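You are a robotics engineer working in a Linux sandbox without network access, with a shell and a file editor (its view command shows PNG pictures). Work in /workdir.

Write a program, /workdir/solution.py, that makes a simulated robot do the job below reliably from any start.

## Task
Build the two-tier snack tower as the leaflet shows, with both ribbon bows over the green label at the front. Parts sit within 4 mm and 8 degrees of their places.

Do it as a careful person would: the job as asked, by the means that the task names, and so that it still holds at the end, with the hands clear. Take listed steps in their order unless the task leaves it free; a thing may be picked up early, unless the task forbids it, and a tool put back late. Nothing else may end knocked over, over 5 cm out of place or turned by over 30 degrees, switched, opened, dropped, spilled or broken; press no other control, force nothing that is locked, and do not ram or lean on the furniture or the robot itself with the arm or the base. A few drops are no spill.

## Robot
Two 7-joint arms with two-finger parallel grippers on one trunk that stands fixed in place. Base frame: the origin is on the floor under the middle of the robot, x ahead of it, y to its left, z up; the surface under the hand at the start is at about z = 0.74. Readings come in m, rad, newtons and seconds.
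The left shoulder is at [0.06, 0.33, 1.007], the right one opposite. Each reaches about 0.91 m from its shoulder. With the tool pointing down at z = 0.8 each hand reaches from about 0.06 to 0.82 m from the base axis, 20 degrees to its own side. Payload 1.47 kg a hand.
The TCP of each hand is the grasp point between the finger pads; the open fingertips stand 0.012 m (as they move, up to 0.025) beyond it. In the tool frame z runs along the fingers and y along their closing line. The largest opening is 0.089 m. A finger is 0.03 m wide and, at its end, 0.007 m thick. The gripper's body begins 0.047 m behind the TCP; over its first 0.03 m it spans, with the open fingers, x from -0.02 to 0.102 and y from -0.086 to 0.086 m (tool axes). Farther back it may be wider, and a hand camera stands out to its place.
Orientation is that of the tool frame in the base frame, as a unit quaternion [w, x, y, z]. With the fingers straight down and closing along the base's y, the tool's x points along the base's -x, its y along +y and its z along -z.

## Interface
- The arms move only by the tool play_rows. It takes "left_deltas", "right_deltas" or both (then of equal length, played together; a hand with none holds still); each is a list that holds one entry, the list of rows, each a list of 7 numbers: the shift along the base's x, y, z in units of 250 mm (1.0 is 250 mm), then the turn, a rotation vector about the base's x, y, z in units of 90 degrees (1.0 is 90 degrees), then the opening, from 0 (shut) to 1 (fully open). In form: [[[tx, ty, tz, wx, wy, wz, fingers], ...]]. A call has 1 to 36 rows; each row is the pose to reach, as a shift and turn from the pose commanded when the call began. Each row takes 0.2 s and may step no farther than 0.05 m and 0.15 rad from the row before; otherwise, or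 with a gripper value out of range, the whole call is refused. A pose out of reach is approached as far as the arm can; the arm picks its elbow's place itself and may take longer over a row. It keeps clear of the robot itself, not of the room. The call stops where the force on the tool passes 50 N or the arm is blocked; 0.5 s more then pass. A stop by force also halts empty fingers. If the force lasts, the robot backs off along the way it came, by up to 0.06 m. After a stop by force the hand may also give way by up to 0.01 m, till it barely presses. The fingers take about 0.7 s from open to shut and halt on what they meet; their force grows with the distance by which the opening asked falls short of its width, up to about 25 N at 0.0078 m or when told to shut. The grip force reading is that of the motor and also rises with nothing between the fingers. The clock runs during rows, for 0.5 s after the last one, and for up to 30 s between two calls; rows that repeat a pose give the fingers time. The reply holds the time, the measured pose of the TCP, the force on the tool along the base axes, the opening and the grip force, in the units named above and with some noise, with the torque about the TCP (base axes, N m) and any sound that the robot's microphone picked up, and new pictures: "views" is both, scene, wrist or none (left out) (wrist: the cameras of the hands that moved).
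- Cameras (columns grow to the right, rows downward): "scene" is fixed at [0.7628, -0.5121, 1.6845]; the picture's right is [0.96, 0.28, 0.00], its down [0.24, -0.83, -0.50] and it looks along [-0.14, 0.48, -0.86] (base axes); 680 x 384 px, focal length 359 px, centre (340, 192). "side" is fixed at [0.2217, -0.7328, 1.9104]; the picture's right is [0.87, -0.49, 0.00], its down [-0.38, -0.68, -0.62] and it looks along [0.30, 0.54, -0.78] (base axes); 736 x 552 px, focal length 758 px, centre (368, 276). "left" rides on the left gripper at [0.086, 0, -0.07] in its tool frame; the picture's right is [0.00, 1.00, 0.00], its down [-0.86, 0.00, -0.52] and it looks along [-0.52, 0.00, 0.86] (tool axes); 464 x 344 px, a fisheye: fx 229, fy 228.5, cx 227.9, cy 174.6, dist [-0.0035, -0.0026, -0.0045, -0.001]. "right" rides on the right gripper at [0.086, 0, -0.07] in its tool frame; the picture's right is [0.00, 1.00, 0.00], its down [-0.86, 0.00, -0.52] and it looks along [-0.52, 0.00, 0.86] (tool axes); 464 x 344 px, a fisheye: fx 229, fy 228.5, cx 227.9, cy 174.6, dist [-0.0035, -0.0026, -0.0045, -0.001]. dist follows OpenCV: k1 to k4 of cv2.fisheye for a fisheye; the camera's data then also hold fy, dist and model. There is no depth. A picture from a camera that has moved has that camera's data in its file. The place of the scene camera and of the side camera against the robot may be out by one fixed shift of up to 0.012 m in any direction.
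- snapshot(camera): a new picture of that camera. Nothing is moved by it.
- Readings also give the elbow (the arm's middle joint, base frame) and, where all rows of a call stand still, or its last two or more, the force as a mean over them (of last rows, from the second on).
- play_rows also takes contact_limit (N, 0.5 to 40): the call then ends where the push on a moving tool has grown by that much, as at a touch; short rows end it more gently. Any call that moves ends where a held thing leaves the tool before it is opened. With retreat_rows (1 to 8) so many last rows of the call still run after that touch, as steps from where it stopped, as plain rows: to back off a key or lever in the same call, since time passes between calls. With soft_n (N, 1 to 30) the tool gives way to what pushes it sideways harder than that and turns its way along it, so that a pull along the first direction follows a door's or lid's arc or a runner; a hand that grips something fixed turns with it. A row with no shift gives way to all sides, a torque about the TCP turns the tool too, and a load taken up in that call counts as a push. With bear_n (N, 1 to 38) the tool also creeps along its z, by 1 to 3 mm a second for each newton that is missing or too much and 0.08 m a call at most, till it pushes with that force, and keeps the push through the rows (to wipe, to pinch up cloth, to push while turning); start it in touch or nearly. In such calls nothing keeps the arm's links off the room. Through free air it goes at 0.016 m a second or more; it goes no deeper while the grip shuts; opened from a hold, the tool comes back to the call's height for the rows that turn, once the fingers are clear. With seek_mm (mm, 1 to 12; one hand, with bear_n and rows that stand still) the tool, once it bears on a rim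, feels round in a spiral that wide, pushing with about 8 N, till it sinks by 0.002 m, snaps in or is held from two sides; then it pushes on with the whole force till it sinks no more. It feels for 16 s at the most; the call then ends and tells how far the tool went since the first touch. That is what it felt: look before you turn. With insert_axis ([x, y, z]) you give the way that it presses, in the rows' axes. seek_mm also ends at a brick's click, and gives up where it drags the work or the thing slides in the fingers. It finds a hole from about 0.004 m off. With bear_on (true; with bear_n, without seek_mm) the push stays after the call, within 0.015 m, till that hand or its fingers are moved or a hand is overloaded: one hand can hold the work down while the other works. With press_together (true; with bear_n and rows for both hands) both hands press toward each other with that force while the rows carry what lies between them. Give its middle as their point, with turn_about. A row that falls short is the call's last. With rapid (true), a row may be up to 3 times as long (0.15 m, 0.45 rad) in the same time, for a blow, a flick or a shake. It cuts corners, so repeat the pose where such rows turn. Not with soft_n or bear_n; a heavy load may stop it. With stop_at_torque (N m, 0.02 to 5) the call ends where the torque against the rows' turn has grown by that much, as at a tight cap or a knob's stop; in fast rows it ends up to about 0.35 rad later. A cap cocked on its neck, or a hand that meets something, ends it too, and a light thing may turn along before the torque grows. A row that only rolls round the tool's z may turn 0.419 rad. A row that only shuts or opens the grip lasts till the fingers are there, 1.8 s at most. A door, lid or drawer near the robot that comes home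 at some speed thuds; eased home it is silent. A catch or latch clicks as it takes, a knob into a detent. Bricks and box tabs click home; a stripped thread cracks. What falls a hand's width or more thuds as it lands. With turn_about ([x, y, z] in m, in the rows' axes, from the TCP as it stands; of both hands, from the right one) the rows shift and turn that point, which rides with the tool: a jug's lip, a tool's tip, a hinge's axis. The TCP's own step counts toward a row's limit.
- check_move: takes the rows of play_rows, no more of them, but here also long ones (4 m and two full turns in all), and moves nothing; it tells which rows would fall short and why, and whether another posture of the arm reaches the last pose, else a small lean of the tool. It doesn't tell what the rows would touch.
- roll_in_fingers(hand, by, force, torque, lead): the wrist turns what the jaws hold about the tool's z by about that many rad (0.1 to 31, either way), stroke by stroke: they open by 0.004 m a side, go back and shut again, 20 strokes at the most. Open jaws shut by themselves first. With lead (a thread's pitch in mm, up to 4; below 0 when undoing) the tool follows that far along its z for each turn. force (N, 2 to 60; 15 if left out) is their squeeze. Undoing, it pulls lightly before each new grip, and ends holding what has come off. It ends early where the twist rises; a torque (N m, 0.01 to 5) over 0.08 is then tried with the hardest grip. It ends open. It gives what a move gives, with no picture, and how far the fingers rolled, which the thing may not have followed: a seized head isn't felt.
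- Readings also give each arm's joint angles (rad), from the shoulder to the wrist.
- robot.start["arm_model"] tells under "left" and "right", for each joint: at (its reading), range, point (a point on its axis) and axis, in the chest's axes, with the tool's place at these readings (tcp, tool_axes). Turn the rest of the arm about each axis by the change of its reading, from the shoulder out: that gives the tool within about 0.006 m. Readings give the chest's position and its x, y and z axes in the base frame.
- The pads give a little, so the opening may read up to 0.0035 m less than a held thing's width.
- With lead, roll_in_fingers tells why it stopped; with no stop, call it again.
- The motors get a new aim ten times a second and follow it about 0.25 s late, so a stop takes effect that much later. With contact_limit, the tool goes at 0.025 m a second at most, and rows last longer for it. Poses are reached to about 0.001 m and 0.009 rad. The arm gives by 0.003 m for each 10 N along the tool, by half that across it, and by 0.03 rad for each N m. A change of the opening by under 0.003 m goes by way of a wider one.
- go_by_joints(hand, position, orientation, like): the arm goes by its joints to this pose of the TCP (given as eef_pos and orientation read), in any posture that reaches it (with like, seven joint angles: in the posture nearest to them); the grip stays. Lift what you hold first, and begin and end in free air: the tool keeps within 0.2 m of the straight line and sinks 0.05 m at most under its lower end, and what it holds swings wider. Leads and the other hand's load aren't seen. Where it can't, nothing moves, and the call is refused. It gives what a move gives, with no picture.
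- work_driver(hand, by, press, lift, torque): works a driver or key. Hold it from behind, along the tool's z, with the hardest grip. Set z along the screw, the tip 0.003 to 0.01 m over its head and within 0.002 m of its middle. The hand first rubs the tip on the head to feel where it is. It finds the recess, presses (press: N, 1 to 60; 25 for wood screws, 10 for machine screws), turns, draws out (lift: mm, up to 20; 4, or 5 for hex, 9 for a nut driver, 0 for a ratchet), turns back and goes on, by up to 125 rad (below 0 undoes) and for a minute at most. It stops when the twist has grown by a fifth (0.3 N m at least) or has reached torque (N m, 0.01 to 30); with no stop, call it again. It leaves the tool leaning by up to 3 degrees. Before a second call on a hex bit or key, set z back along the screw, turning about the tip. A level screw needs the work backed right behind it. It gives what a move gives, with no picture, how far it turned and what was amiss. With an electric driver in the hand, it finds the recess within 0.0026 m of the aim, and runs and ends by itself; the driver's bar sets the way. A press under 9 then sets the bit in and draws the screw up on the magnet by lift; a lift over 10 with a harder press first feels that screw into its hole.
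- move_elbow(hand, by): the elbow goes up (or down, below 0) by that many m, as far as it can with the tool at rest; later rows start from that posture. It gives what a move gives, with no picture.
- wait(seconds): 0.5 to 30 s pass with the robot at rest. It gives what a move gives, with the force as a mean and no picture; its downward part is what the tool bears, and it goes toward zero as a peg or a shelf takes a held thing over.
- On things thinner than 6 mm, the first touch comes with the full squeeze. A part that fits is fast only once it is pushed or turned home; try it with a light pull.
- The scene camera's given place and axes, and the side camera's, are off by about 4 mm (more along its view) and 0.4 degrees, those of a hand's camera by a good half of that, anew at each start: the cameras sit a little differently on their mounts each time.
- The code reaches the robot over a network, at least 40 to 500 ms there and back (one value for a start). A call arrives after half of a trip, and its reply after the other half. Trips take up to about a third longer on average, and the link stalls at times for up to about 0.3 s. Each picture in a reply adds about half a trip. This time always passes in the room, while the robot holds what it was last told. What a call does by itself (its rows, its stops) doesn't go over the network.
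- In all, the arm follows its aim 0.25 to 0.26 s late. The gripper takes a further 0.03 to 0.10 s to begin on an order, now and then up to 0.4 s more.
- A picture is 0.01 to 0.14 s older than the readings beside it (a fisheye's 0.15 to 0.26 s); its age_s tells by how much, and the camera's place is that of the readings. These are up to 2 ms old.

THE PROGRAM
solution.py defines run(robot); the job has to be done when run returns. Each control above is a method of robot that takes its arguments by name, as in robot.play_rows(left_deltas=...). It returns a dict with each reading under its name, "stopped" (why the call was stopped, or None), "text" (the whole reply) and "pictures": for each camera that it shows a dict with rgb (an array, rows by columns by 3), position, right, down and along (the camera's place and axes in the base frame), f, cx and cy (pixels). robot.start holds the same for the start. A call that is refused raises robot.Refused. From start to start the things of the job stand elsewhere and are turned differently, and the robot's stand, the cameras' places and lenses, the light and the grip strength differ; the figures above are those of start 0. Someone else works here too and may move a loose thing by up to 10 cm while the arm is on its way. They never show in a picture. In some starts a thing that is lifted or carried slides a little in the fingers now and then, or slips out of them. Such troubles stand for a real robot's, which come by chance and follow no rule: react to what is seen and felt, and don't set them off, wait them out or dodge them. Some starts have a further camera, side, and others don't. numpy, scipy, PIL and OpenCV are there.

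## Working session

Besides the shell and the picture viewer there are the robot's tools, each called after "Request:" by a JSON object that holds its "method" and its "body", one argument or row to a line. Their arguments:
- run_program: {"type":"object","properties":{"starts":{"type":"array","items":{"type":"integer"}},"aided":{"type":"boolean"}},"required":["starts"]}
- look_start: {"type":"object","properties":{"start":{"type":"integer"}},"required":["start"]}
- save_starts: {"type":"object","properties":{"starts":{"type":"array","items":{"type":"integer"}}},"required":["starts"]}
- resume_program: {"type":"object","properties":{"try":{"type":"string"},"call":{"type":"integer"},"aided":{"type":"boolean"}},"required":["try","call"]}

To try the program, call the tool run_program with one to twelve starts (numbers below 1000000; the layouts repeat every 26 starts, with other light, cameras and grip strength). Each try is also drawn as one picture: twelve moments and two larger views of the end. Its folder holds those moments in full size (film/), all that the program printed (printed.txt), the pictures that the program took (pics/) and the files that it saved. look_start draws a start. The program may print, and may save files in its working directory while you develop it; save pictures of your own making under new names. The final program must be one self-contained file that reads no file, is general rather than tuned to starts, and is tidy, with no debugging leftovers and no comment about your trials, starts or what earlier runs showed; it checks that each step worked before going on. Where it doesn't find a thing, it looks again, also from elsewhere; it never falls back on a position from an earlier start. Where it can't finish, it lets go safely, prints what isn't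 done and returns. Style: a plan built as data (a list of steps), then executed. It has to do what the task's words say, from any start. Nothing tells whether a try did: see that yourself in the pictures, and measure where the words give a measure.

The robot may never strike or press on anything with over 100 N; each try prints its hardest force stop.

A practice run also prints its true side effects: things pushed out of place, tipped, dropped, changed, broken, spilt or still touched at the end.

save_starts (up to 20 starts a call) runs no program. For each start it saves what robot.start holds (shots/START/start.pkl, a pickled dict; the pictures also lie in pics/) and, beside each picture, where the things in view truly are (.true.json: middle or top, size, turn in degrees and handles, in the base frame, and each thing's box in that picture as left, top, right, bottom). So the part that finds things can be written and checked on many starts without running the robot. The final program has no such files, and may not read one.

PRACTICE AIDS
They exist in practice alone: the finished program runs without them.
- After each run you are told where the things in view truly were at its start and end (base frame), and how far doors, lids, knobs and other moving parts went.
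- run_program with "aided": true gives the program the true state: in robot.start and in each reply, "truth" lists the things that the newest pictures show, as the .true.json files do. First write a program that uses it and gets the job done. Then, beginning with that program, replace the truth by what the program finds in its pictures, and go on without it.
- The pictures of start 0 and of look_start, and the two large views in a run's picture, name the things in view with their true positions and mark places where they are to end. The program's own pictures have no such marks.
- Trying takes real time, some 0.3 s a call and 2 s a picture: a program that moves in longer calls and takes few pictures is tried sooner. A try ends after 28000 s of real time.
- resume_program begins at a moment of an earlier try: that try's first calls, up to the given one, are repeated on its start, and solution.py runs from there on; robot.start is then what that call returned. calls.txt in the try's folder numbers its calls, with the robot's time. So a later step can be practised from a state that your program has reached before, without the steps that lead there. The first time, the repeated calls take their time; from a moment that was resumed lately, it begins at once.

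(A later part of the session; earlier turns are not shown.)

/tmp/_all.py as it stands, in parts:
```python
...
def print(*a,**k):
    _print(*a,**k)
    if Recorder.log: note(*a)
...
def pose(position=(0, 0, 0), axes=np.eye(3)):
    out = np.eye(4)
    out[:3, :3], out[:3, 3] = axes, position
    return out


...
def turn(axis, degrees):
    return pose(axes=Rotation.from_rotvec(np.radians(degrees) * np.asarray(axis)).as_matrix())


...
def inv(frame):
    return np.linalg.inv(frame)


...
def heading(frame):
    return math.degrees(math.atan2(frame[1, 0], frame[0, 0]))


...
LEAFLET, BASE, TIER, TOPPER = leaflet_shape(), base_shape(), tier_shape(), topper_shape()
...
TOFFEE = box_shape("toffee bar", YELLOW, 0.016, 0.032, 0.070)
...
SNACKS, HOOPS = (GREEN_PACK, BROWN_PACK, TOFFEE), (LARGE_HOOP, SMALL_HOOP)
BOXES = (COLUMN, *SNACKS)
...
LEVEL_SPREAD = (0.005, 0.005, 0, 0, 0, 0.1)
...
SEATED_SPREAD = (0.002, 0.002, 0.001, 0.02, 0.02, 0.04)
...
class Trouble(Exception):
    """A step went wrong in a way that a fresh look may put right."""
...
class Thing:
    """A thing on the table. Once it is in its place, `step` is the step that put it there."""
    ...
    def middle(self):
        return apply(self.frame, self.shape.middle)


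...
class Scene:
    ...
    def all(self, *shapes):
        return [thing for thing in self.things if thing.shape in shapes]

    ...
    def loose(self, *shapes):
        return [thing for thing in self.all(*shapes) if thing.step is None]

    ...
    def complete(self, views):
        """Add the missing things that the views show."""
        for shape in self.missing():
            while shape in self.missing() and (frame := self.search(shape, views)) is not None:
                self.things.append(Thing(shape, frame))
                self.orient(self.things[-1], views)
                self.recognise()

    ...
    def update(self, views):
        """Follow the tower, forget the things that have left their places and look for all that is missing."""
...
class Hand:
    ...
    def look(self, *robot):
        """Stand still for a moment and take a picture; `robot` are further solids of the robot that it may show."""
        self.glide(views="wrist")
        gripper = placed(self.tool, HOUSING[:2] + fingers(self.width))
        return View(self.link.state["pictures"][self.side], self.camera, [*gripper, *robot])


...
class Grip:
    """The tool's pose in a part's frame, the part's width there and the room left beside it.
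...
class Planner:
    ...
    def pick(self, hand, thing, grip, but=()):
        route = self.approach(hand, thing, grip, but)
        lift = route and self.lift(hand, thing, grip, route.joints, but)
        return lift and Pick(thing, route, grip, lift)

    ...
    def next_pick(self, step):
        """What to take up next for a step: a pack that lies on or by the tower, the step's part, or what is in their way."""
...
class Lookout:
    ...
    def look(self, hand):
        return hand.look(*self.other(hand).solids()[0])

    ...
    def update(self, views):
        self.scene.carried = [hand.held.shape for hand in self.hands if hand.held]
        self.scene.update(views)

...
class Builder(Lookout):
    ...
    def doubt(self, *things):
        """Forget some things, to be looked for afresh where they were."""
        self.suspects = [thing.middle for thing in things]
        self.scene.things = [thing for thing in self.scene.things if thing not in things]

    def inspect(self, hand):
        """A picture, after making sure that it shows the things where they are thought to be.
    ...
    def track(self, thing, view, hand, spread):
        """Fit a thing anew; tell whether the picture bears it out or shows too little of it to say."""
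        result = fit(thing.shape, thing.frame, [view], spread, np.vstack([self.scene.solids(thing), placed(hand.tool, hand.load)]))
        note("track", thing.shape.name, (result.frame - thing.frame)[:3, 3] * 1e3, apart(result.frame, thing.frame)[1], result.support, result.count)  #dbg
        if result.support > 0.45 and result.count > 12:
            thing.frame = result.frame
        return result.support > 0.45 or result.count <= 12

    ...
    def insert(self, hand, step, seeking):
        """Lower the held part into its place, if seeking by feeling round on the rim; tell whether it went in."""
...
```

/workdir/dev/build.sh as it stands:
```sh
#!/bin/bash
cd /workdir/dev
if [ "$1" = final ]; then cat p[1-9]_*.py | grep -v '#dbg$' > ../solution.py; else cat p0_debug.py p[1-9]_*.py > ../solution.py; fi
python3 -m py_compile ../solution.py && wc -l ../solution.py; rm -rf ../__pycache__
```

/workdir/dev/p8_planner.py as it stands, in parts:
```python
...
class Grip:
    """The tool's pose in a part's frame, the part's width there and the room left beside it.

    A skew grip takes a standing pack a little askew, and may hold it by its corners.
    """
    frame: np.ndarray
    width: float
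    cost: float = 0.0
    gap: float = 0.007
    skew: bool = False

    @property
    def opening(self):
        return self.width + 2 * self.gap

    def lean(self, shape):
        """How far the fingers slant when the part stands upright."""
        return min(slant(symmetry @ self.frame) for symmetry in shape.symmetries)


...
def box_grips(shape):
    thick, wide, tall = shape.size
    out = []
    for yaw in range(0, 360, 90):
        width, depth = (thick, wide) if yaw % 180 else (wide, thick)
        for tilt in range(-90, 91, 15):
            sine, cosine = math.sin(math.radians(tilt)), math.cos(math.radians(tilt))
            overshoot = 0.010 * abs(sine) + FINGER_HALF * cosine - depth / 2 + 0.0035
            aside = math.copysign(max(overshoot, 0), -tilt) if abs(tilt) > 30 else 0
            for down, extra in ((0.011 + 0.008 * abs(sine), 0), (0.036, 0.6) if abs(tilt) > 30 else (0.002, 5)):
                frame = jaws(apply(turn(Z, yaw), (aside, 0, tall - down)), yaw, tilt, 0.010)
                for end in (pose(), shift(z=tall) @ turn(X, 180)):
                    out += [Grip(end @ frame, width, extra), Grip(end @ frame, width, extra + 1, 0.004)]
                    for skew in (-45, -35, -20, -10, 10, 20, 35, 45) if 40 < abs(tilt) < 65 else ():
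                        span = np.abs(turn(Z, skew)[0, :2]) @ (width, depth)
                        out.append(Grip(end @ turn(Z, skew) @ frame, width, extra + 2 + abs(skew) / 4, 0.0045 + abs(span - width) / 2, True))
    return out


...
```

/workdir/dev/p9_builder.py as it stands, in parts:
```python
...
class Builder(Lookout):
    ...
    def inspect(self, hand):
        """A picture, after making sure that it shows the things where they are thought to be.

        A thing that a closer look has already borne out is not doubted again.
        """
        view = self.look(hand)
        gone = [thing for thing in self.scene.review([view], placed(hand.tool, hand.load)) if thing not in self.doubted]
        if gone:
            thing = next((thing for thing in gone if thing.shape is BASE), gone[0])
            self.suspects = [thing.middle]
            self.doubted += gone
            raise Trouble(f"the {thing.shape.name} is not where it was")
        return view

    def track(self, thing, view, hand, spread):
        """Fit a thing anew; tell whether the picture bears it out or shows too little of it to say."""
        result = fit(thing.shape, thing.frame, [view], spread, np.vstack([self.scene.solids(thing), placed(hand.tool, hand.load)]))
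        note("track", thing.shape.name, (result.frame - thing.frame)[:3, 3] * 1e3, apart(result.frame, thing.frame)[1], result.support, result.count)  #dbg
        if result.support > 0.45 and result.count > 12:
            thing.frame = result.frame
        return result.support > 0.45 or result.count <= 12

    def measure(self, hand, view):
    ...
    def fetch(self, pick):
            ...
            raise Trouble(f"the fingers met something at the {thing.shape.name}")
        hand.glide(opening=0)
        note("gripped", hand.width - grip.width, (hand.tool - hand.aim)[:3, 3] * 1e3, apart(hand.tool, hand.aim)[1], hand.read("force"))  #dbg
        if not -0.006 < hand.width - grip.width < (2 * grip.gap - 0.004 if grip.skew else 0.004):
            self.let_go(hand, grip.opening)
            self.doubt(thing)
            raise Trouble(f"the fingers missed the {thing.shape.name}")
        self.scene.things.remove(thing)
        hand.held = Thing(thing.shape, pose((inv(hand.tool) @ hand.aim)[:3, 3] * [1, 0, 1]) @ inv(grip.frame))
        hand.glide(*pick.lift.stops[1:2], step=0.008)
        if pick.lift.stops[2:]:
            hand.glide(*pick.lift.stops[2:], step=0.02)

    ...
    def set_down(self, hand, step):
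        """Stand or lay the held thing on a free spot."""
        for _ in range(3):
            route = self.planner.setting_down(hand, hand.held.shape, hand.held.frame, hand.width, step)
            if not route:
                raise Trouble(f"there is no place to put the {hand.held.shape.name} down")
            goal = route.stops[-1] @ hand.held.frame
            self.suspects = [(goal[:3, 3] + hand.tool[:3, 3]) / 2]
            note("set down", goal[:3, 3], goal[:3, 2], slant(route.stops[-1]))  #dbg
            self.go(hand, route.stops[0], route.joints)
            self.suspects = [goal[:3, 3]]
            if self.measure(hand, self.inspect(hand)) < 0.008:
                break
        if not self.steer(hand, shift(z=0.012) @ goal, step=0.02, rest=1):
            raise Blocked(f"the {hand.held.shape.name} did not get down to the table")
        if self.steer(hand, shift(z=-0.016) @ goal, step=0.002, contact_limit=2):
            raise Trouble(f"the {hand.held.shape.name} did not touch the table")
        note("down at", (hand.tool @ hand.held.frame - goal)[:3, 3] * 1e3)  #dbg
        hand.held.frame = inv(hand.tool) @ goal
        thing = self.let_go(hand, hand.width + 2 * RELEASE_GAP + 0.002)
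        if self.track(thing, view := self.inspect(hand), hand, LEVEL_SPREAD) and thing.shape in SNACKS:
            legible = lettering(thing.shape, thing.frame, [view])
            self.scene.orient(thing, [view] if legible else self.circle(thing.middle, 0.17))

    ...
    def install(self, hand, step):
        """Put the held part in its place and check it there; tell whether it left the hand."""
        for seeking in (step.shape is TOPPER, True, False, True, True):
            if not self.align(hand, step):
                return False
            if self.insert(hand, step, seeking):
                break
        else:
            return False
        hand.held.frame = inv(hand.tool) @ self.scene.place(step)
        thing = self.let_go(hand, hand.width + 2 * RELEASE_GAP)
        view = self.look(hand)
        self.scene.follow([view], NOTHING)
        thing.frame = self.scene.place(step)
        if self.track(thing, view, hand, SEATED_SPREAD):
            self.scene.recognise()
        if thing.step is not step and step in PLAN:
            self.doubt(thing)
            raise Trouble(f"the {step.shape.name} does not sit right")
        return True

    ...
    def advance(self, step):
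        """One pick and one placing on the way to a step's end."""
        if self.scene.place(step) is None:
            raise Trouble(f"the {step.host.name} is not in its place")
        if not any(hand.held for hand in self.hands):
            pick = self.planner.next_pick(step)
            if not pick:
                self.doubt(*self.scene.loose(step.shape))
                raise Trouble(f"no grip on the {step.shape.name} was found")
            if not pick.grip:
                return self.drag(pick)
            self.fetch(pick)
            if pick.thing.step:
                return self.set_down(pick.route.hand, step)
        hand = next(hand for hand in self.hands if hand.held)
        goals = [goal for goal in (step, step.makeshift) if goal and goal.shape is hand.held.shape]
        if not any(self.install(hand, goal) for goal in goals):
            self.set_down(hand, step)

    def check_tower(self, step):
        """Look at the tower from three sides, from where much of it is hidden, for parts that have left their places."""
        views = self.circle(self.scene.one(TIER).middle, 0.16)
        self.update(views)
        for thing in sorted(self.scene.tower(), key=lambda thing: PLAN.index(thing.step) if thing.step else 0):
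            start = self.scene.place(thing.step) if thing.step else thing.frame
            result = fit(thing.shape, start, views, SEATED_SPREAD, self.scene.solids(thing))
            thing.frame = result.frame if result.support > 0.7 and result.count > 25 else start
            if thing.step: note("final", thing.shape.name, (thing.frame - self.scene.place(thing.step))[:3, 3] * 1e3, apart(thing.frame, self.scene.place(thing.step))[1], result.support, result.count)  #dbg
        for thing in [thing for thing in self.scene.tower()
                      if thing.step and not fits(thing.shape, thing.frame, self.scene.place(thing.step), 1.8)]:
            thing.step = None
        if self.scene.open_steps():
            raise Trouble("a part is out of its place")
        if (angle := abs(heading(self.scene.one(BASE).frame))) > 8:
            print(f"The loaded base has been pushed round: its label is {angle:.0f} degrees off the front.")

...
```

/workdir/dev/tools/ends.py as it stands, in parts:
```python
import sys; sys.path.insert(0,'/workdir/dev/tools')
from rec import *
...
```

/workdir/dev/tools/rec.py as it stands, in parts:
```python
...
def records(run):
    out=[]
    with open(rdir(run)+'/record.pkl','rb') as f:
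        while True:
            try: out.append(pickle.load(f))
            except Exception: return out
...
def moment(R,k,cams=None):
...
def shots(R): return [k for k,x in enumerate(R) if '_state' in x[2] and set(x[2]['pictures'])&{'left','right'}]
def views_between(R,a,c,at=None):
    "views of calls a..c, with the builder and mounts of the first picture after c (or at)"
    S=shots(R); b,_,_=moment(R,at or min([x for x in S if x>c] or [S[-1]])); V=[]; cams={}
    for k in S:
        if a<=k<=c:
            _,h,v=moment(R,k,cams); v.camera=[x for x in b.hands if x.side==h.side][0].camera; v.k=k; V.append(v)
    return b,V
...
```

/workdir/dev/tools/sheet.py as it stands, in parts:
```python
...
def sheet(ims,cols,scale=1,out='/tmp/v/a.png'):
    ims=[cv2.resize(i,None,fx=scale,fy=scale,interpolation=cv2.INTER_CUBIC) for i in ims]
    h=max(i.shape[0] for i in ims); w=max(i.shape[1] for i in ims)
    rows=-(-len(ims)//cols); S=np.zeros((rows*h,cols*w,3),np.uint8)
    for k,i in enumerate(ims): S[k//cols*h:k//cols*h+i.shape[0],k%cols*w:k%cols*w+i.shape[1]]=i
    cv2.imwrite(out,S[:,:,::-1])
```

```bash
cd /workdir; grep -n "STEP put a toffee bar at the front" runs/032_start149/notes.txt | head -3; sed -n '/STEP put a toffee bar at the front/,$p' runs/032_start149/notes.txt | grep -v "follow" | cut -c1-135 | head -110
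```

```text
241:[427] STEP put a toffee bar at the front of the upper tier 714
252:[456] STEP put a toffee bar at the front of the upper tier 762
[427] STEP put a toffee bar at the front of the upper tier 714
[427] fetch left toffee bar [0.9024 0.1974 0.775 ] slant 45 0.016 0.0122 1.58
[431] track toffee bar [ 0.66 -0.6   0.  ] 0.364 0.821 78
[435] gripped -0.0002 [ 0.46 -0.11  0.37] 0.2 [-1.  -0.7  1.5]
[437] set down [0.3913 0.0384 0.74  ] [0. 0. 1.] 45
[442] measure toffee bar [ 0.76  0.88 -1.51] 0.641 0.205 44
[444] short left [ 0.0001 -0.0003  0.016 ] stopped in row 9 (left hand): the force on the tool changed by as much as was asked; the c [
[444] down at [ 0.13 -0.29  0.02]
[448] gone toffee bar [0.3913 0.0384 0.775 ] 1697 1310 0.372 78
[448] Trouble, put a toffee bar at the front of the upper tier: the toffee bar is not where it was.
[456] STEP put a toffee bar at the front of the upper tier 762
[456] fetch left toffee bar [0.3913 0.0384 0.775 ] slant 0 0.032 0.007 0.000151
[459] track toffee bar [ 2.74 -1.25  0.  ] 0.22 0.517 60
[463] gripped 0.0033 [ 0.57 -0.1  -0.4 ] 0.262 [0.3 0.8 0.4]
[468] measure toffee bar [-1.07 -0.5   4.08] 1.86 0.483 60
[470] refused it found no way there; nothing moved
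[483] by rows True [ 1.04  0.67 -0.34  0.94  0.18  1.53  0.77] [ 0.86  0.65 -0.    0.93 -0.02  1.53  0.86]
[484] measure toffee bar [-0.59  0.87 -0.16] 1.55 0.538 52
[488] short left [-0.0002 -0.0003  0.0133] stopped in row 7 (left hand): the force on the tool changed by as much as was asked; the c [
[488] INSERT put a toffee bar at the front of the upper tier [-0.2   0.24 10.18] 0.225 [-0.7 -0.8  1.2]
[492] refused it found no way there; nothing moved
[505] by rows True [ 0.8   0.72  0.12  0.82 -0.08  1.62 -2.26] [ 0.85  0.72  0.01  0.82 -0.01  1.61 -2.29]
[506] measure toffee bar [ 5.32 -0.52  3.51] 4.16 0.5 54
[508] measure toffee bar [ 5.38  0.35 11.22] 1.1 0.6 60
[511] refused it found no way there; nothing moved
[518] by rows True [ 0.89  0.82 -0.14  0.6   0.14  1.76  0.81] [0.84 0.82 0.01 0.58 0.03 1.77 0.85]
[519] measure toffee bar [-8.52 -0.14  0.88] 0.642 0.509 55
[521] refused it found no way there; nothing moved
[534] by rows True [ 0.73  0.69  0.29  0.85 -0.22  1.61 -2.19] [ 0.87  0.67 -0.01  0.86 -0.04  1.59 -2.27]
[535] measure toffee bar [-0.93 -0.39  2.91] 0.45 0.45 60
[539] INSERT put a toffee bar at the front of the upper tier [ 0.98  0.03 -3.22] 0.181 [ 0.  -0.4  0. ]
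[542] track toffee bar [-0.1   0.26  0.23] 0.31 0.522 46
[542] STEP lower the small hoop round the bars 873
[542] fetch right small hoop [ 0.5838 -0.4033  0.762 ] slant 15 0.058 0.008 2.32
[546] track small hoop [-0.53 -0.44  0.  ] 1.39 0.983 232
[550] gripped 0.0004 [-0.24 -0.01  0.22] 0.0937 [0.5 0.  0.4]
[555] measure small hoop [ 0.71  0.8  -1.42] 0.546 0.906 192
[556] short right [0.0014 0.0014 0.0068] None [-1.9  0.6  9.9]
[558] short right [-0.    0.    0.06] stopped in row 4 (right hand): the force on the tool changed by as much as was asked; the  [-0.6 
[558] INSERT lower the small hoop round the bars [-0.68  0.36 56.89] 0.297 [-0.6  0.   1.8]
[562] measure small hoop [ 3.23 -0.08  1.21] 0.782 0.138 188
[565] short right [-0.    0.    0.06] stopped in row 5 (right hand): the force on the tool changed by as much as was asked; the  [-0.7 
[565] INSERT lower the small hoop round the bars [ 0.12  0.16 57.54] 0.273 [-0.7 -0.4  0.8]
[568] measure small hoop [ 1.89 -1.   -1.07] 1.46 0.0847 189
[571] short right [-0.    0.    0.06] stopped in row 4 (right hand): the force on the tool changed by as much as was asked; the  [-0.6 
[571] INSERT lower the small hoop round the bars [ 0.09  0.88 57.56] 0.0687 [-0.6  0.1  1.6]
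[574] measure small hoop [ 4.55  0.13 -2.08] 1.78 0.137 182
[577] short right [-0.    0.    0.06] stopped in row 5 (right hand): the force on the tool changed by as much as was asked; the  [-0.2 
[577] INSERT lower the small hoop round the bars [-0.27  0.36 57.72] 0.232 [-0.2 -0.6  1.1]
[580] measure small hoop [ 0.61  0.27 -1.31] 0.857 0.0729 192
[583] short right [0.   0.   0.06] stopped in row 4 (right hand): the force on the tool changed by as much as was asked; the  [-0.5 -0.
[583] INSERT lower the small hoop round the bars [ 0.51  0.55 57.64] 0.0866 [-0.5 -0.4  0.5]
[585] set down [0.3563 0.0384 0.74  ] [-0.  0.  1.] 14.6
[588] measure small hoop [ 2.55 -0.18  1.61] 1.2 0.138 189
[590] short right [-0.      0.0008  0.015 ] stopped in row 8 (right hand): the force on the tool changed by as much as was asked; the  
[590] down at [-0.0334  0.6018 -0.6389]
[594] gone small hoop [0.3494 0.0442 0.753 ] 430 2571 0.276 232
[594] Trouble, lower the small hoop round the bars: the small hoop is not where it was.
[603] gone small hoop [0.3494 0.0442 0.753 ] 785 3466 0.288 695
[603] gone small hoop [0.3494 0.0442 0.753 ] 785 3466 0.288 695
[603] search small hoop resting [0.369  0.0414 0.753 ] 1 2.57 0.66
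[603] STEP lower the small hoop round the bars 960
[603] fetch left small hoop [0.369  0.0414 0.753 ] slant 15 0.058 0.008 3.95
[606] track small hoop [-0.39  0.06  0.  ] 0.34 0.828 232
[610] gripped 0.0004 [0.8772 0.084  0.8156] 0.207 [ 0.4 -0.2  0.1]
[614] measure small hoop [-0.2083  0.1676 -0.9746] 0.577 0.932 206
[615] short left [-0.001  -0.0011  0.0073] None [-2.   1.7  6.5]
[617] short left [-0.   -0.    0.06] stopped in row 4 (left hand): the force on the tool changed by as much as was asked; the c [-0.6 -
[617] INSERT lower the small hoop round the bars [ 0.25 -0.32 58.82] 0.447 [-0.6 -0.3  1.7]
[620] measure small hoop [2.37 0.15 0.18] 1.11 0.107 205
[623] short left [ 0.   -0.    0.06] stopped in row 4 (left hand): the force on the tool changed by as much as was asked; the c [-0.4 -
[623] INSERT lower the small hoop round the bars [ 0.53 -0.53 58.73] 0.242 [-0.4 -0.4  1.4]
[626] measure small hoop [ 0.09 -0.36  2.22] 0.634 0.0773 207
[629] short left [ 0.   -0.    0.06] stopped in row 4 (left hand): the force on the tool changed by as much as was asked; the c [0.3 0.
[629] INSERT lower the small hoop round the bars [ 0.01 -0.05 58.53] 0.23 [0.3 0.6 0.9]
[632] measure small hoop [2.33 0.13 0.05] 0.68 0.0931 204
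[635] short left [ 0.   -0.    0.06] stopped in row 4 (left hand): the force on the tool changed by as much as was asked; the c [-0.1 -
[635] INSERT lower the small hoop round the bars [-0.17 -0.83 59.05] 0.222 [-0.1 -0.8  1.9]
[638] measure small hoop [-0.77  0.15  0.1 ] 0.653 0.0769 208
[641] short left [ 0.   -0.    0.06] stopped in row 3 (left hand): the force on the tool changed by as much as was asked; the c [-0.6 -
[641] INSERT lower the small hoop round the bars [ 0.97 -0.45 58.92] 0.287 [-0.6 -0.4  0.7]
[643] set down [0.3563 0.0384 0.74  ] [0. 0. 1.] 14.4
[646] measure small hoop [ 1.88 -1.31  0.75] 0.47 0.175 206
[648] short left [ 0.0002 -0.0004  0.0148] stopped in row 9 (left hand): the force on the tool changed by as much as was asked; the c [
[648] down at [ 1.0855 -0.2443 -0.8255]
[652] gone small hoop [0.3518 0.0307 0.753 ] 636 2405 0.315 232
[652] Trouble, lower the small hoop round the bars: the small hoop is not where it was.
[660] gone small hoop [0.3518 0.0307 0.753 ] 1230 2948 0.278 698
[660] gone small hoop [0.3518 0.0307 0.753 ] 1230 2948 0.278 698
[660] search small hoop resting [0.3541 0.0456 0.753 ] 1 2.56 0.67
[660] STEP lower the small hoop round the bars 1.04e+03
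[660] fetch left small hoop [0.3541 0.0456 0.753 ] slant 15 0.058 0.008 1.13
[663] track small hoop [-0.24 -0.12  0.  ] 0.905 0.922 232
[667] gripped 0.0004 [-0.31  0.17  0.22] 0.0515 [ 0.1  0.  -1. ]
[672] measure small hoop [-0.69  1.08 -1.28] 0.769 0.932 206
[673] short left [ 0.0002 -0.0012  0.0069] None [-2.5  1.5  7.4]
[674] short left [ 0.0013  0.0012 -0.009 ] None [-0.5 -0.8 -0.3]
[675] short left [-0.001  -0.0002  0.0033] stopped in row 23 (left hand): the force on the tool changed by as much as was asked; the  [
[675] INSERT lower the small hoop round the bars [-0.8803  0.099   0.5649] 0.326 [-0.5 -0.9  1.3]
[679] track small hoop [-0.28  0.51  1.77] 0.346 0.901 101
[679] STEP put the crescent in the post 1.07e+03
[679] fetch right crescent topper [ 0.7325 -0.4152  0.8013] slant 3.93 0.051 0.007 1.61
[683] track crescent topper [-0.02  0.01  0.22] 0.803 0.86 100
[687] gripped 0.0008 [-0.1  -0.31 -0.26] 0.21 [ 0.9 -0.4 -1.2]
[691] measure crescent topper [-0.01  0.23  0.35] 0.357 0.783 106
[694] short right [-0.0005 -0.0002  0.0034] stopped in row 15 (right hand): the force on the tool changed by as much as was asked; the 
[694] INSERT put the crescent in the post [-0.6192 -0.2642  0.5228] 0.316 [-1.  -0.5  0.7]
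[698] track crescent topper [-0.18  1.4   0.76] 2.43 0.842 101
[698] STEP check the whole tower 1.11e+03
[705] final card column [0. 0. 0.] 4.35e-06 0 0
```

```bash
cd /workdir; grep "final" runs/032_start149/notes.txt | cut -c1-110 | tail -8; cat > /tmp/q5.py <<'E'
import sys; sys.path.insert(0,'/workdir/dev/tools')
from rec import *
ims=[]
R=records('032_start149'); S=shots(R)
for k in (431,433,442,448,459,484,542,701,705):
    k=min(S,key=lambda x:abs(x-k)); im=moment(R,k)[2].image.copy(); cv2.putText(im,str(k),(5,20),0,.7,(255,255,255),2); ims.append(im)
sheet(ims,3)
E
python3 /tmp/q5.py | cut -c1-200
```

```text
[705] final large hoop [0. 0. 0.] 4.35e-06 0.51 257
[705] final upper tier [-0.64 -0.53 -0.18] 0.25 0.855 207
[705] final toffee bar [-0.15  0.35  0.27] 1.01 0.878 74
[705] final toffee bar [-1.   -0.34 -0.03] 0.956 0.882 85
[705] final toffee bar [ 0.56 -0.3  -0.15] 0.515 0.822 101
[705] final toffee bar [0. 0. 0.] 4.18e-06 0.462 158
[705] final small hoop [0. 0. 0.] 4.18e-06 0.628 331
[705] final crescent topper [-0.03  1.28  0.09] 2.28 0.712 285
```

View /tmp/v/a.png

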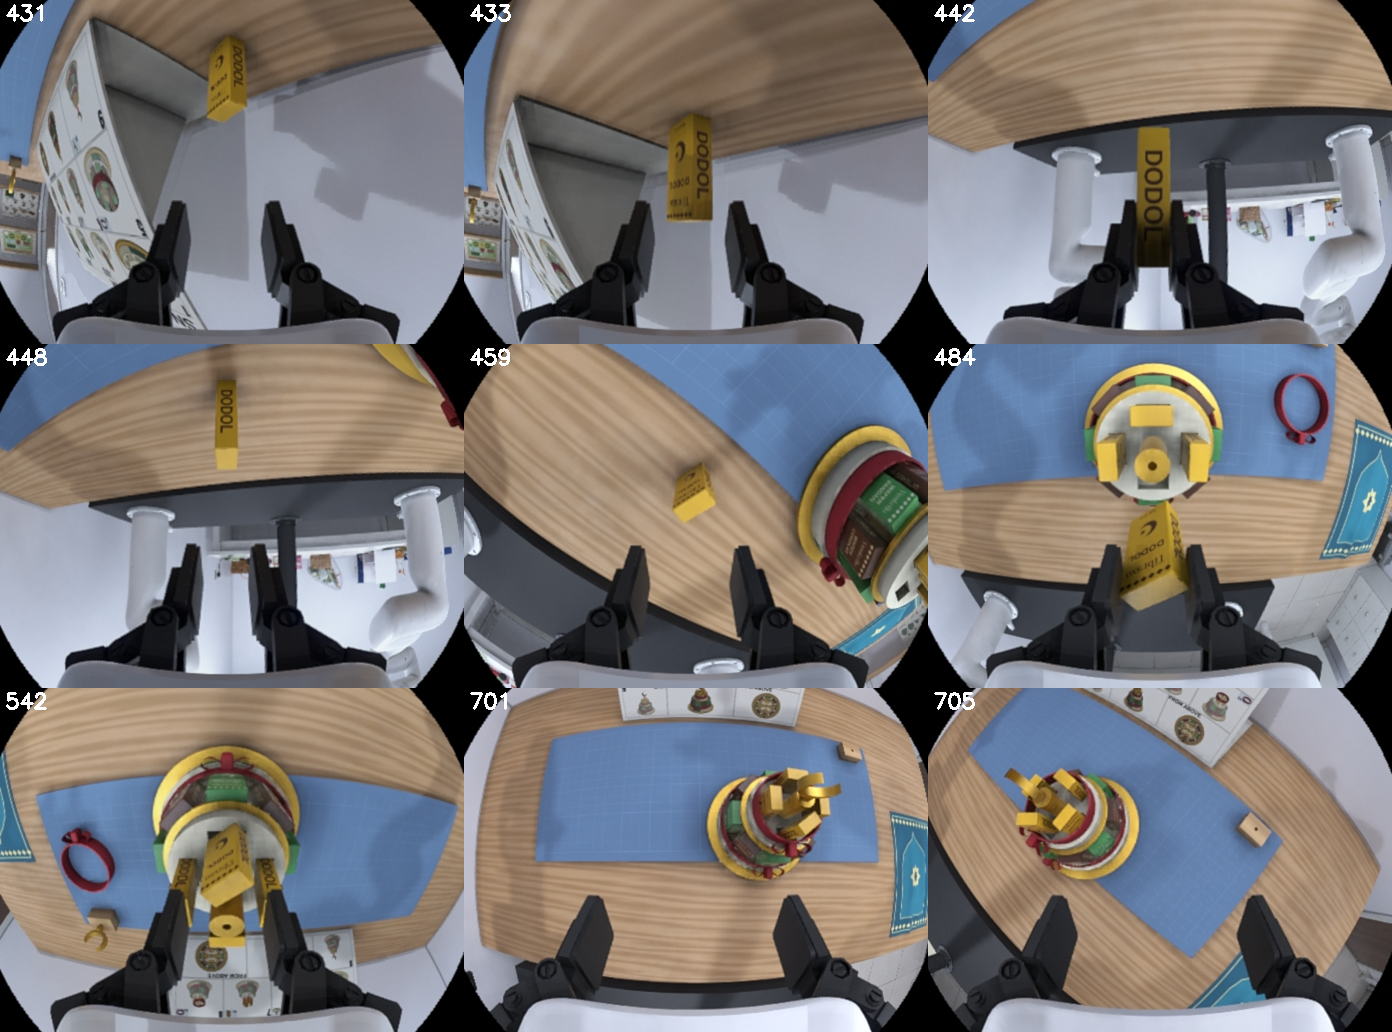

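```bash
cd /workdir; sed -n 188,215p dev/p5_fit.py; cat > /tmp/q6.py <<'E'
import re,glob,collections,numpy as np
G=collections.defaultdict(list); T=collections.defaultdict(list); F=collections.defaultdict(list); M=collections.defaultdict(list)
for f in sorted(glob.glob('/workdir/runs/02[3-7]_*/notes.txt')+glob.glob('/workdir/runs/03[0-2]_*/notes.txt')):
    run=f.split('/')[-2]; last=None; ins=False
    for l in open(f):
        m=re.match(r'\[(\d+)\] fetch \w+ ([a-z ]+) \[.*\] slant (\S+) (\S+) (\S+)',l)
        if m: last=(m[2],float(m[4]),float(m[5])); ins=False
        m=re.match(r'\[(\d+)\] gripped (\S+)',l)
        if m:
            skew=last[2] not in (0.007,0.004,0.008,0.006,0.01,0.009)
            G[last[0],last[1],skew].append((float(m[2]),run,m[1],last[2]))
        if 'INSERT' in l: ins=True
        if 'set down' in l: ins=False
        m=re.match(r'\[(\d+)\] track ([a-z ]+) \[.*\] (\S+) (\S+) (\d+)',l)
        if m and ins and m[2]==last[0]: T[m[2]].append((float(m[4]),int(m[5]),run,m[1]))
        m=re.match(r'\[(\d+)\] final ([a-z ]+) \[.*\] (\S+) (\S+) (\d+)',l)
        if m: F[m[2]].append((float(m[4]),int(m[5]),run))
        m=re.match(r'\[(\d+)\] measure ([a-z ]+) \[.*\] (\S+) (\S+) (\d+)',l)
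        if m: M[m[2]].append((float(m[4]),int(m[5]),run,m[1]))
for k,v in sorted(G.items()):
    a=np.array([x[0] for x in v])*1e3; print(k,len(a),np.percentile(a,[0,50,95,100]).round(1),[(round(x[0]*1e3,1),x[1][-3:],x[3]) for x in sorted(v)[::-1] if x[0]>0.0015][:6])
for nm,D in (('after',T),('final',F),('measure',M)):
    for k,v in D.items():
        v=[x for x in v if x[1]>12]
        if v: a=np.array([x[0] for x in v]); print(nm,k,len(a),np.percentile(a,[2,10,50]).round(2),[(round(x[0],2),x[1],x[2].replace('_start','/')) for x in sorted(v)[:5]])
E
python3 /tmp/q6.py | cut -c1-210
```

```text
def fit_held(shape, frame, tool, view, others, rng):
    """Fit a shape between the pads, where it may have slid or swung round since it had this frame."""
    play = 1 if shape in BOXES else 2
    pads, spread = tool @ shift(z=0.012), np.array(HELD_SPREAD) * (1, play, 1, play, 1, play ** 2)
    down = np.r_[unit(-tool[2, :3] * [1, 0, 1]), 0, 0, 0]

    def merit(result):
        move = inv(pads) @ result.frame @ inv(frame) @ pads
        change = np.r_[move[:3, 3], Rotation.from_matrix(move[:3, :3]).as_rotvec()]
        change -= 0.6 * max(change @ down, 0) * down
        return result.support - 0.055 * np.log1p(((change / spread) ** 2).sum())

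    best = Fit(frame, 0, 0)
    for count, scale, slide in ((1, 0, 0), (20, 1, 0.004), (30, 2, 0.012), (20, 1, 0.003)):
        changes = rng.normal(size=(count, 6)) * spread * scale * np.tile((1, 0.5), 3)
        changes += np.outer(rng.uniform(-slide / 2, slide, count), down)
        starts = nudged(best.frame, apply(inv(best.frame), pads[:3, 3]), changes, tool[:3, :3])
        best = max([best, *(fit(shape, start, [view], spread, others, 4, pads) for start in starts)], key=merit)
    return best


def presence(shape, frame, views, others):
    """How many of the pixels that should show the shape have its colour, and how many have another."""
    patches, right, wrong = moved(frame, shape.patches), 0.0, 0.0
    for view in views:
        sight = view.eye[:3, 3] - patches[:, :3]
        sizes = (sight * patches[:, 3:]).sum(1) / np.linalg.norm(sight, axis=1) ** 3 * view.focal[0] ** 2
        chosen = (sizes > 0) & (unit(sight) @ view.eye[:3, 2] < -0.55)
('base', 0.033, False) 16 [0.3 0.6 0.8 0.9] []
('brown pack', 0.022, False) 281 [-0.9 -0.4 -0.1  0.2] []
('brown pack', 0.038, False) 29 [-1.1 -0.8  0.1  2.3] [(2.3, 't26', 0.007)]
('brown pack', 0.038, True) 2 [1.9 2.  2.1 2.1] [(2.1, '108', 0.00612), (1.9, '134', 0.00612)]
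('card column', 0.04, False) 71 [-0.3  0.1  0.4  0.6] []
('card column', 0.04, True) 1 [10.8 10.8 10.8 10.8] [(10.8, '126', 0.0101)]
('crescent topper', 0.051, False) 63 [0.3 0.6 1.  1.2] []
('green pack', 0.022, False) 154 [-0.8 -0.4 -0.1  0.1] []
('green pack', 0.038, False) 160 [-1.2 -0.7 -0.2 -0.1] []
('green pack', 0.038, True) 2 [4.3 4.4 4.4 4.4] [(4.4, '148', 0.00712), (4.3, '122', 0.00712)]
('large hoop', 0.058, False) 64 [-0.3  0.   0.3  0.5] []
('small hoop', 0.058, False) 57 [0.  0.4 0.7 0.8] []
('toffee bar', 0.016, False) 9 [-0.1  0.1  0.2  0.2] []
('toffee bar', 0.016, True) 2 [-0.2  0.   0.2  0.2] []
('toffee bar', 0.032, False) 247 [-0.4  0.   0.5  3.3] [(3.3, '149', 0.007)]
('upper tier', 0.026, False) 82 [-0.7 -0.3  0.1  0.4] []
('upper tier', 0.032, False) 4 [-0.2 -0.2 -0.1 -0.1] []
after card column 60 [0.84 0.87 0.93] [(0.83, 70, '023/109'), (0.84, 70, '023/106'), (0.84, 70, '024/121'), (0.84, 70, '032/138'), (0.84, 70, '032/139')]
after green pack 238 [0.76 0.8  0.89] [(0.68, 56, '030/47'), (0.7, 56, '027/130'), (0.72, 43, '027/136'), (0.73, 56, '024/124'), (0.73, 56, '027/135')]
after brown pack 236 [0.79 0.84 0.93] [(0.7, 56, '023/106'), (0.71, 45, '023/105'), (0.78, 45, '027/131'), (0.78, 45, '032/144'), (0.79, 53, '032/147')]
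after large hoop 57 [0.63 0.74 0.84] [(0.5, 16, '032/146'), (0.62, 16, '024/117'), (0.67, 21, '023/107'), (0.69, 16, '030/38'), (0.74, 19, '024/118')]
after upper tier 57 [0.92 0.94 0.97] [(0.92, 199, '024/118'), (0.92, 196, '032/144'), (0.93, 187, '024/109'), (0.93, 191, '024/117'), (0.94, 192, '024/124')]
after toffee bar 208 [0.69 0.78 0.87] [(0.52, 46, '032/149'), (0.61, 31, '024/124'), (0.62, 32, '027/136'), (0.66, 32, '023/112'), (0.69, 32, '023/105')]
after small hoop 52 [0.79 0.87 0.91] [(0.76, 78, '032/146'), (0.79, 94, '024/117'), (0.86, 111, '023/107'), (0.86, 86, '023/108'), (0.86, 81, '030/43')]
after crescent topper 53 [0.54 0.65 0.74] [(0.45, 100, '030/26'), (0.54, 100, '030/38'), (0.56, 101, '027/128'), (0.61, 101, '032/138'), (0.63, 101, '023/112')]
final green pack 204 [0.5  0.62 0.78] [(0.31, 55, '032/146'), (0.44, 36, '032/144'), (0.5, 36, '032/146'), (0.5, 40, '032/147'), (0.5, 40, '032/148')]
final brown pack 204 [0.37 0.5  0.68] [(0.24, 58, '023/114'), (0.25, 59, '032/148'), (0.26, 57, '032/146'), (0.34, 58, '024/116'), (0.37, 68, '030/26')]
final large hoop 51 [0.36 0.4  0.51] [(0.33, 246, '024/117'), (0.35, 234, '023/104'), (0.37, 242, '027/132'), (0.38, 241, '024/116'), (0.38, 246, '032/146')]
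final upper tier 51 [0.8  0.82 0.87] [(0.79, 213, '023/106'), (0.8, 215, '027/132'), (0.8, 196, '032/148'), (0.8, 192, '024/116'), (0.81, 201, '027/137')]
final toffee bar 204 [0.78 0.81 0.86] [(0.46, 158, '032/149'), (0.76, 131, '032/139'), (0.77, 79, '023/111'), (0.77, 106, '024/116'), (0.78, 155, '032/140')]
final small hoop 51 [0.47 0.51 0.58] [(0.47, 338, '024/116'), (0.47, 331, '032/147'), (0.5, 329, '032/142'), (0.51, 329, '023/106'), (0.51, 329, '032/139')]
final crescent topper 51 [0.64 0.68 0.73] [(0.62, 324, '032/146'), (0.64, 324, '032/140'), (0.64, 323, '024/117'), (0.65, 323, '032/148'), (0.67, 322, '023/107')]
measure card column 93 [0.84 0.87 0.94] [(0.82, 39, '027/126'), (0.83, 60, '031/46'), (0.84, 70, '027/129'), (0.85, 68, '032/139'), (0.86, 70, '027/126')]
measure green pack 350 [0.84 0.9  0.97] [(0.5, 46, '024/121'), (0.52, 46, '024/121'), (0.65, 34, '023/107'), (0.78, 71, '032/148'), (0.78, 50, '027/128')]
measure brown pack 356 [0.82 0.88 0.95] [(0.51, 41, '031/26'), (0.54, 48, '031/26'), (0.76, 50, '032/146'), (0.78, 59, '023/107'), (0.79, 33, '032/148')]
measure large hoop 62 [0.89 0.9  0.92] [(0.89, 147, '024/118'), (0.89, 150, '031/38'), (0.9, 144, '027/129'), (0.9, 144, '027/132'), (0.9, 147, '023/106')]
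measure upper tier 183 [0.62 0.64 0.99] [(0.61, 153, '030/46'), (0.61, 156, '030/46'), (0.61, 143, '030/46'), (0.62, 141, '030/46'), (0.62, 147, '030/46')]
measure toffee bar 270 [0.52 0.85 0.95] [(0.2, 44, '032/149'), (0.43, 14, '024/123'), (0.45, 60, '032/149'), (0.48, 60, '032/149'), (0.5, 54, '032/149')]
measure small hoop 72 [0.08 0.14 0.92] [(0.07, 192, '032/149'), (0.08, 208, '032/149'), (0.08, 207, '032/149'), (0.08, 189, '032/149'), (0.09, 204, '032/149')]
measure crescent topper 71 [0.66 0.69 0.77] [(0.32, 111, '024/118'), (0.65, 104, '027/133'), (0.67, 105, '027/133'), (0.67, 105, '027/133'), (0.67, 104, '027/133')]
```

```bash
cd /workdir/dev; python3 - <<'E'
import sys; sys.path.insert(0,'/workdir/dev/tools'); from ed import *
sub('p8','''    A skew grip takes a standing pack a little askew, and may hold it by its corners.
''','''    A skew grip takes a standing pack askew by so many degrees, and either squares it or holds it by its corners.
''')
sub('p8',"    skew: bool = False\n","    skew: float = 0.0\n")
sub('p8','''    def lean(self, shape):''','''    def is_square(self, width):
        """Whether fingers that have halted at this width lie flat on the part."""
        return width < self.width + 0.0018

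    def lean(self, shape):''')
sub('p8','''                        out.append(Grip(end @ turn(Z, skew) @ frame, width, extra + 2 + abs(skew) / 4, 0.0045 + abs(span - width) / 2, True))
''','''                        gap = 0.0045 + abs(span - width) / 2
                        out.append(Grip(turn(Z, skew) @ end @ frame, width, extra + 2 + abs(skew) / 4, gap, skew))
''')
sub('p9','''        hand.held = Thing(thing.shape, pose((inv(hand.tool) @ hand.aim)[:3, 3] * [1, 0, 1]) @ inv(grip.frame))
''','''        hold = turn(Z, -grip.skew * grip.is_square(hand.width)) @ grip.frame
        hand.held = Thing(thing.shape, pose((inv(hand.tool) @ hand.aim)[:3, 3] * [1, 0, 1]) @ inv(hold))
''')
sub('p9','''            if pick.thing.step:
                return''','''            if pick.thing.step or (pick.thing.shape in BOXES and not pick.grip.is_square(pick.route.hand.width)):
                return''')
sub('p9','''    def track(self, thing, view, hand, spread):
        """Fit a thing anew; tell whether the picture bears it out or shows too little of it to say."""
''','''    def track(self, thing, view, hand, spread, strict=False):
        """Fit a thing anew; tell whether the picture bears it out or shows too little of it to say."""
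        least = 0.6 if strict and thing.shape in BOXES else 0.45
''')
sub('p9','''        if result.support > 0.45 and result.count > 12:
            thing.frame = result.frame
        return result.support > 0.45 or result.count <= 12
''','''        if result.support > least and result.count > 12:
            thing.frame = result.frame
        return result.support > least or result.count <= 12
''')
sub('p9','''        if self.track(thing, view := self.inspect(hand), hand, LEVEL_SPREAD) and thing.shape in SNACKS:
''','''        view = self.look(hand)
        if not self.track(thing, view, hand, LEVEL_SPREAD, strict=True):
            self.doubt(thing)
            raise Trouble(f"the {thing.shape.name} is not as it was put down")
        if thing.shape in SNACKS:
''')
sub('p9',"        if self.track(thing, view, hand, SEATED_SPREAD):\n","        if self.track(thing, view, hand, SEATED_SPREAD, strict=True):\n")
sub('p9','''            thing.frame = result.frame if result.support > 0.7 and result.count > 25 else start
''','''            if thing.shape in (TOFFEE, TOPPER) and result.support < 0.55 and result.count > 40:
                self.doubt(thing)
                raise Trouble(f"the {thing.shape.name} does not sit right")
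            thing.frame = result.frame if result.support > 0.7 and result.count > 25 else start
''')
E
./build.sh; cat > /tmp/q7.py <<'E'
import re,glob,collections,numpy as np
T=collections.defaultdict(list)
for f in sorted(glob.glob('/workdir/runs/02[3-7]_*/notes.txt')+glob.glob('/workdir/runs/03[0-2]_*/notes.txt')):
    run=f.split('/')[-2]; dn=False
    for l in open(f):
        if 'down at' in l: dn=True
        elif 'STEP' in l or 'Trouble' in l: dn=False
        m=re.match(r'\[(\d+)\] track ([a-z ]+) \[.*\] (\S+) (\S+) (\d+)',l)
        if m and dn: T[m[2]].append((float(m[4]),int(m[5]),run,m[1])); dn=False
for k,v in T.items():
    a=np.array([x[0] for x in v]); print(k,len(a),np.percentile(a,[2,10,50]).round(2),[(round(x[0],2),x[1],x[2].replace('_start','/')) for x in sorted(v)[:5]])
E
python3 /tmp/q7.py | cut -c1-200
cat > /tmp/q8.py <<'E'
import sys,time; sys.path.insert(0,'/workdir/dev/tools')
from rec import *
R=records('032_start149')
# the fresh search after the set-down, and after the false seating
b,V=views_between(R,449,456); s=b.scene
s.things=[t for t in s.things if not (t.shape is TOFFEE and not t.step)]; s.complete(V); print([(t.middle.round(3),round(heading(t.frame))) for t in s.loose(TOFFEE)])
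b,V=views_between(R,699,705,705); s=b.scene
bad=[t for t in s.all(TOFFEE) if 'front' in t.step.words][0]; s.things.remove(bad); s.update(V); print([(t.middle.round(3),round(heading(t.frame)),bool(t.step)) for t in s.all(TOFFEE)])
pk=b.planner.next_pick(bad.step); print(pk and (pk.thing.shape.name,pk.grip and (pk.grip.width,pk.grip.gap)))
E
python3 /tmp/q8.py | cut -c1-260; grep -n "^4[2-4][0-9]" ../runs/032_start149/calls.txt | cut -c1-110 | sed -n 1,16p
```

```text
2441 ../solution.py
brown pack 67 [0.53 0.74 0.91] [(0.36, 28, '032/147'), (0.46, 69, '023/107'), (0.67, 46, '024/107'), (0.67, 46, '024/107'), (0.74, 46, '023/107')]
green pack 67 [0.73 0.81 0.94] [(0.54, 28, '027/134'), (0.72, 54, '024/117'), (0.73, 64, '024/109'), (0.74, 54, '032/143'), (0.76, 96, '032/148')]
toffee bar 39 [0.76 0.86 0.96] [(0.73, 60, '023/107'), (0.77, 60, '023/110'), (0.83, 60, '030/26'), (0.85, 60, '030/27'), (0.87, 60, '024/118')]
card column 11 [0.59 0.66 0.84] [(0.57, 30, '027/126'), (0.66, 88, '030/46'), (0.69, 88, '032/139'), (0.75, 88, '024/124'), (0.77, 88, '024/119')]
crescent topper 2 [0.64 0.64 0.65] [(0.64, 135, '025/121'), (0.67, 102, '030/38')]
upper tier 14 [0.33 0.41 0.85] [(0.32, 85, '031/41'), (0.36, 63, '031/26'), (0.53, 66, '030/47'), (0.6, 201, '030/46'), (0.61, 193, '030/46')]
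[456] search toffee bar resting [0.3943 0.0372 0.775 ] 1 2.76 0.77
[(array([0.394, 0.037, 0.775]), -107)]
[705] follow upper tier [-0.83  0.6   0.01] 0.24 0.781 256
[705] search toffee bar resting [ 0.4879 -0.1595  0.9134] 0.997 2.55 0.85
[(array([ 0.56 , -0.156,  0.9  ]), -180, True), (array([ 0.523, -0.193,  0.899]), 91, True), (array([ 0.523, -0.121,  0.9  ]), -89, True), (array([ 0.488, -0.16 ,  0.913]), -144, False)]
('toffee bar', (0.032, 0.007))
420:420 710.0 s play_rows
421:421 711.0 s play_rows
422:422 712.1 s play_rows
423:423 712.9 s play_rows
424:424 713.7 s play_rows
425:425 718.0 s go_by_joints
426:426 719.1 s play_rows
427:427 722.1 s go_by_joints
428:428 722.9 s play_rows
429:429 724.8 s play_rows
430:430 725.6 s play_rows
431:431 727.6 s play_rows
432:432 728.8 s play_rows
433:433 729.9 s play_rows
434:434 731.7 s play_rows
435:435 733.8 s go_by_joints
```

```bash
cd /workdir/dev; cat tools/resume.py | head -40; python3 - <<'E'
import sys; sys.path.insert(0,'/workdir/dev/tools')
from rec import *
R=records('032_start149'); print([k for k in shots(R) if 415<k<435])
for k in range(422,430): print(k,R[k][0],R[k][2].get('clock'))
E
```

```text
"python3 tools/resume.py RUN K : solution.py that goes on from call K of a run (state of the picture at or after K given by third arg)"
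import sys,base64,subprocess; sys.path.insert(0,'/workdir/dev/tools')
from rec import *
run_,K=sys.argv[1],int(sys.argv[2]); R=records(run_); S=shots(R); k=int(sys.argv[3]) if len(sys.argv)>3 else max(s for s in S if s<=K)
cams={}
for s in [s for s in S if s<=k][-40:]: moment(R,s,cams)
st=R[k][2]['_state']; data=dict(st=st,cams=cams,model=R[0][2]['arm_model'])
if run_<'017': st['things']=[(n,f@shift(z=-.002) if 'crescent' in n else f,i) for n,f,i in st['things']]
subprocess.run('/workdir/dev/build.sh')
open('/workdir/solution.py','a').write(f'''

_run=run
def run(robot):
    import base64,pickle
    D=pickle.loads(base64.b64decode({base64.b64encode(pickle.dumps(data))!r}))
    robot.start.setdefault('arm_model',D['model'])
    SH={{s.name:s for s in (*STOCK,STAND,LEAFLET)}}
    def survey(b,step):
        b.scene.mat=D['st']['mat']; b.scene.things=[Thing(SH[n],f,PLAN[i+1] if i else None) for n,f,i in D['st']['things']]
        for h in b.hands:
            m,held=D['st']['hands'][h.side]; h.camera.mount=m; h.held=held and Thing(SH[held[0]],held[1]); h.opening=0 if held else h.width
            if h.side in D['cams']: h.camera.mat,h.camera.wood=D['cams'][h.side]
        {os.environ.get('EXTRA','pass')}
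    Builder.survey=survey; Builder.turn_base=lambda *a:None
    {os.environ.get('TAIL','pass')}
    _run(robot)
''')
print('state of picture',k,[n for n,f,i in st['things'] if not i])
[419, 421, 427, 431, 433]
422 play_rows 707.1
423 play_rows 710.0
424 play_rows 711.0
425 play_rows 712.1
426 play_rows 712.9
427 play_rows 713.7
428 go_by_joints 718.0
429 play_rows 719.1
```

```bash
cd /workdir/dev; python3 tools/resume.py 032_start149 427 431
```

```text
2441 ../solution.py
state of picture 431 ['leaflet', 'small hoop', 'toffee bar', 'crescent topper', "topper's stand", 'base']
```

Request:
{"method": "resume_program", "body": {
  "try": "032_start149",
  "call": 424
}}

```text
start 149: the program ran to its end; ended at 867 s after 95 calls; force stops 0; side effects: none; picture: runs/033_start149/film.png
truly, at the start (base frame, m): tower base middle [0.491, -0.186, 0.765], turned 5.0 degrees; pandan wafer pack middle [0.594, 0.067, 0.795], turned -76.0 degrees; chocolate wafer pack middle [0.645, -0.01, 0.795], turned -69.0 degrees; pandan wafer pack middle [0.848, 0.262, 0.751], turned 96.0 degrees; chocolate wafer pack middle [0.568, 0.284, 0.795], turned 72.0 degrees; pandan wafer pack middle [0.712, 0.181, 0.795], turned -81.0 degrees; chocolate wafer pack middle [0.518, 0.369, 0.786], turned 153.0 degrees; pandan wafer pack middle [0.655, 0.213, 0.795], turned 180.0 degrees; chocolate wafer pack middle [0.484, 0.277, 0.795], turned -21.0 degrees; toffee bar middle [0.712, 0.4, 0.775], turned 41.0 degrees; toffee bar middle [0.516, 0.125, 0.784], turned -74.0 degrees; toffee bar middle [0.403, 0.21, 0.748], turned -93.0 degrees; toffee bar middle [0.903, 0.197, 0.775], turned 107.0 degrees; card column middle [0.739, -0.133, 0.796], turned 161.0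 degrees; upper tier middle [0.687, -0.262, 0.799], turned -90.0 degrees; large ribbon hoop middle [0.579, -0.403, 0.762], turned -90.0 degrees
truly, at the end (base frame, m): tower base middle [0.523, -0.155, 0.765], turned -90.0 degrees; pandan wafer pack middle [0.588, -0.155, 0.809], turned 90.0 degrees; chocolate wafer pack middle [0.569, -0.202, 0.809], turned -135.0 degrees; pandan wafer pack middle [0.457, -0.155, 0.809], turned -90.0 degrees; chocolate wafer pack middle [0.475, -0.202, 0.809], turned 135.0 degrees; pandan wafer pack middle [0.522, -0.222, 0.809], turned 179.0 degrees; chocolate wafer pack middle [0.57, -0.108, 0.809], turned 135.0 degrees; pandan wafer pack middle [0.523, -0.089, 0.809], turned 180.0 degrees; chocolate wafer pack middle [0.477, -0.107, 0.809], turned 45.0 degrees; toffee bar middle [0.522, -0.192, 0.9], turned -180.0 degrees; toffee bar middle [0.558, -0.154, 0.9], turned -90.0 degrees; toffee bar middle [0.522, -0.119, 0.9], turned 179.0 degrees; toffee bar middle [0.487, -0.155, 0.9], turned -90.0 degrees; card column middle [0.522, -0.155, 0.81], turned -180.0 degrees; upper tier middle [0.522, -0.155, 0.897], turned -90.0 degrees; large ribbon hoop middle [0.514, -0.155, 0.794], turned -90.0 degrees
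The tower is built.
```

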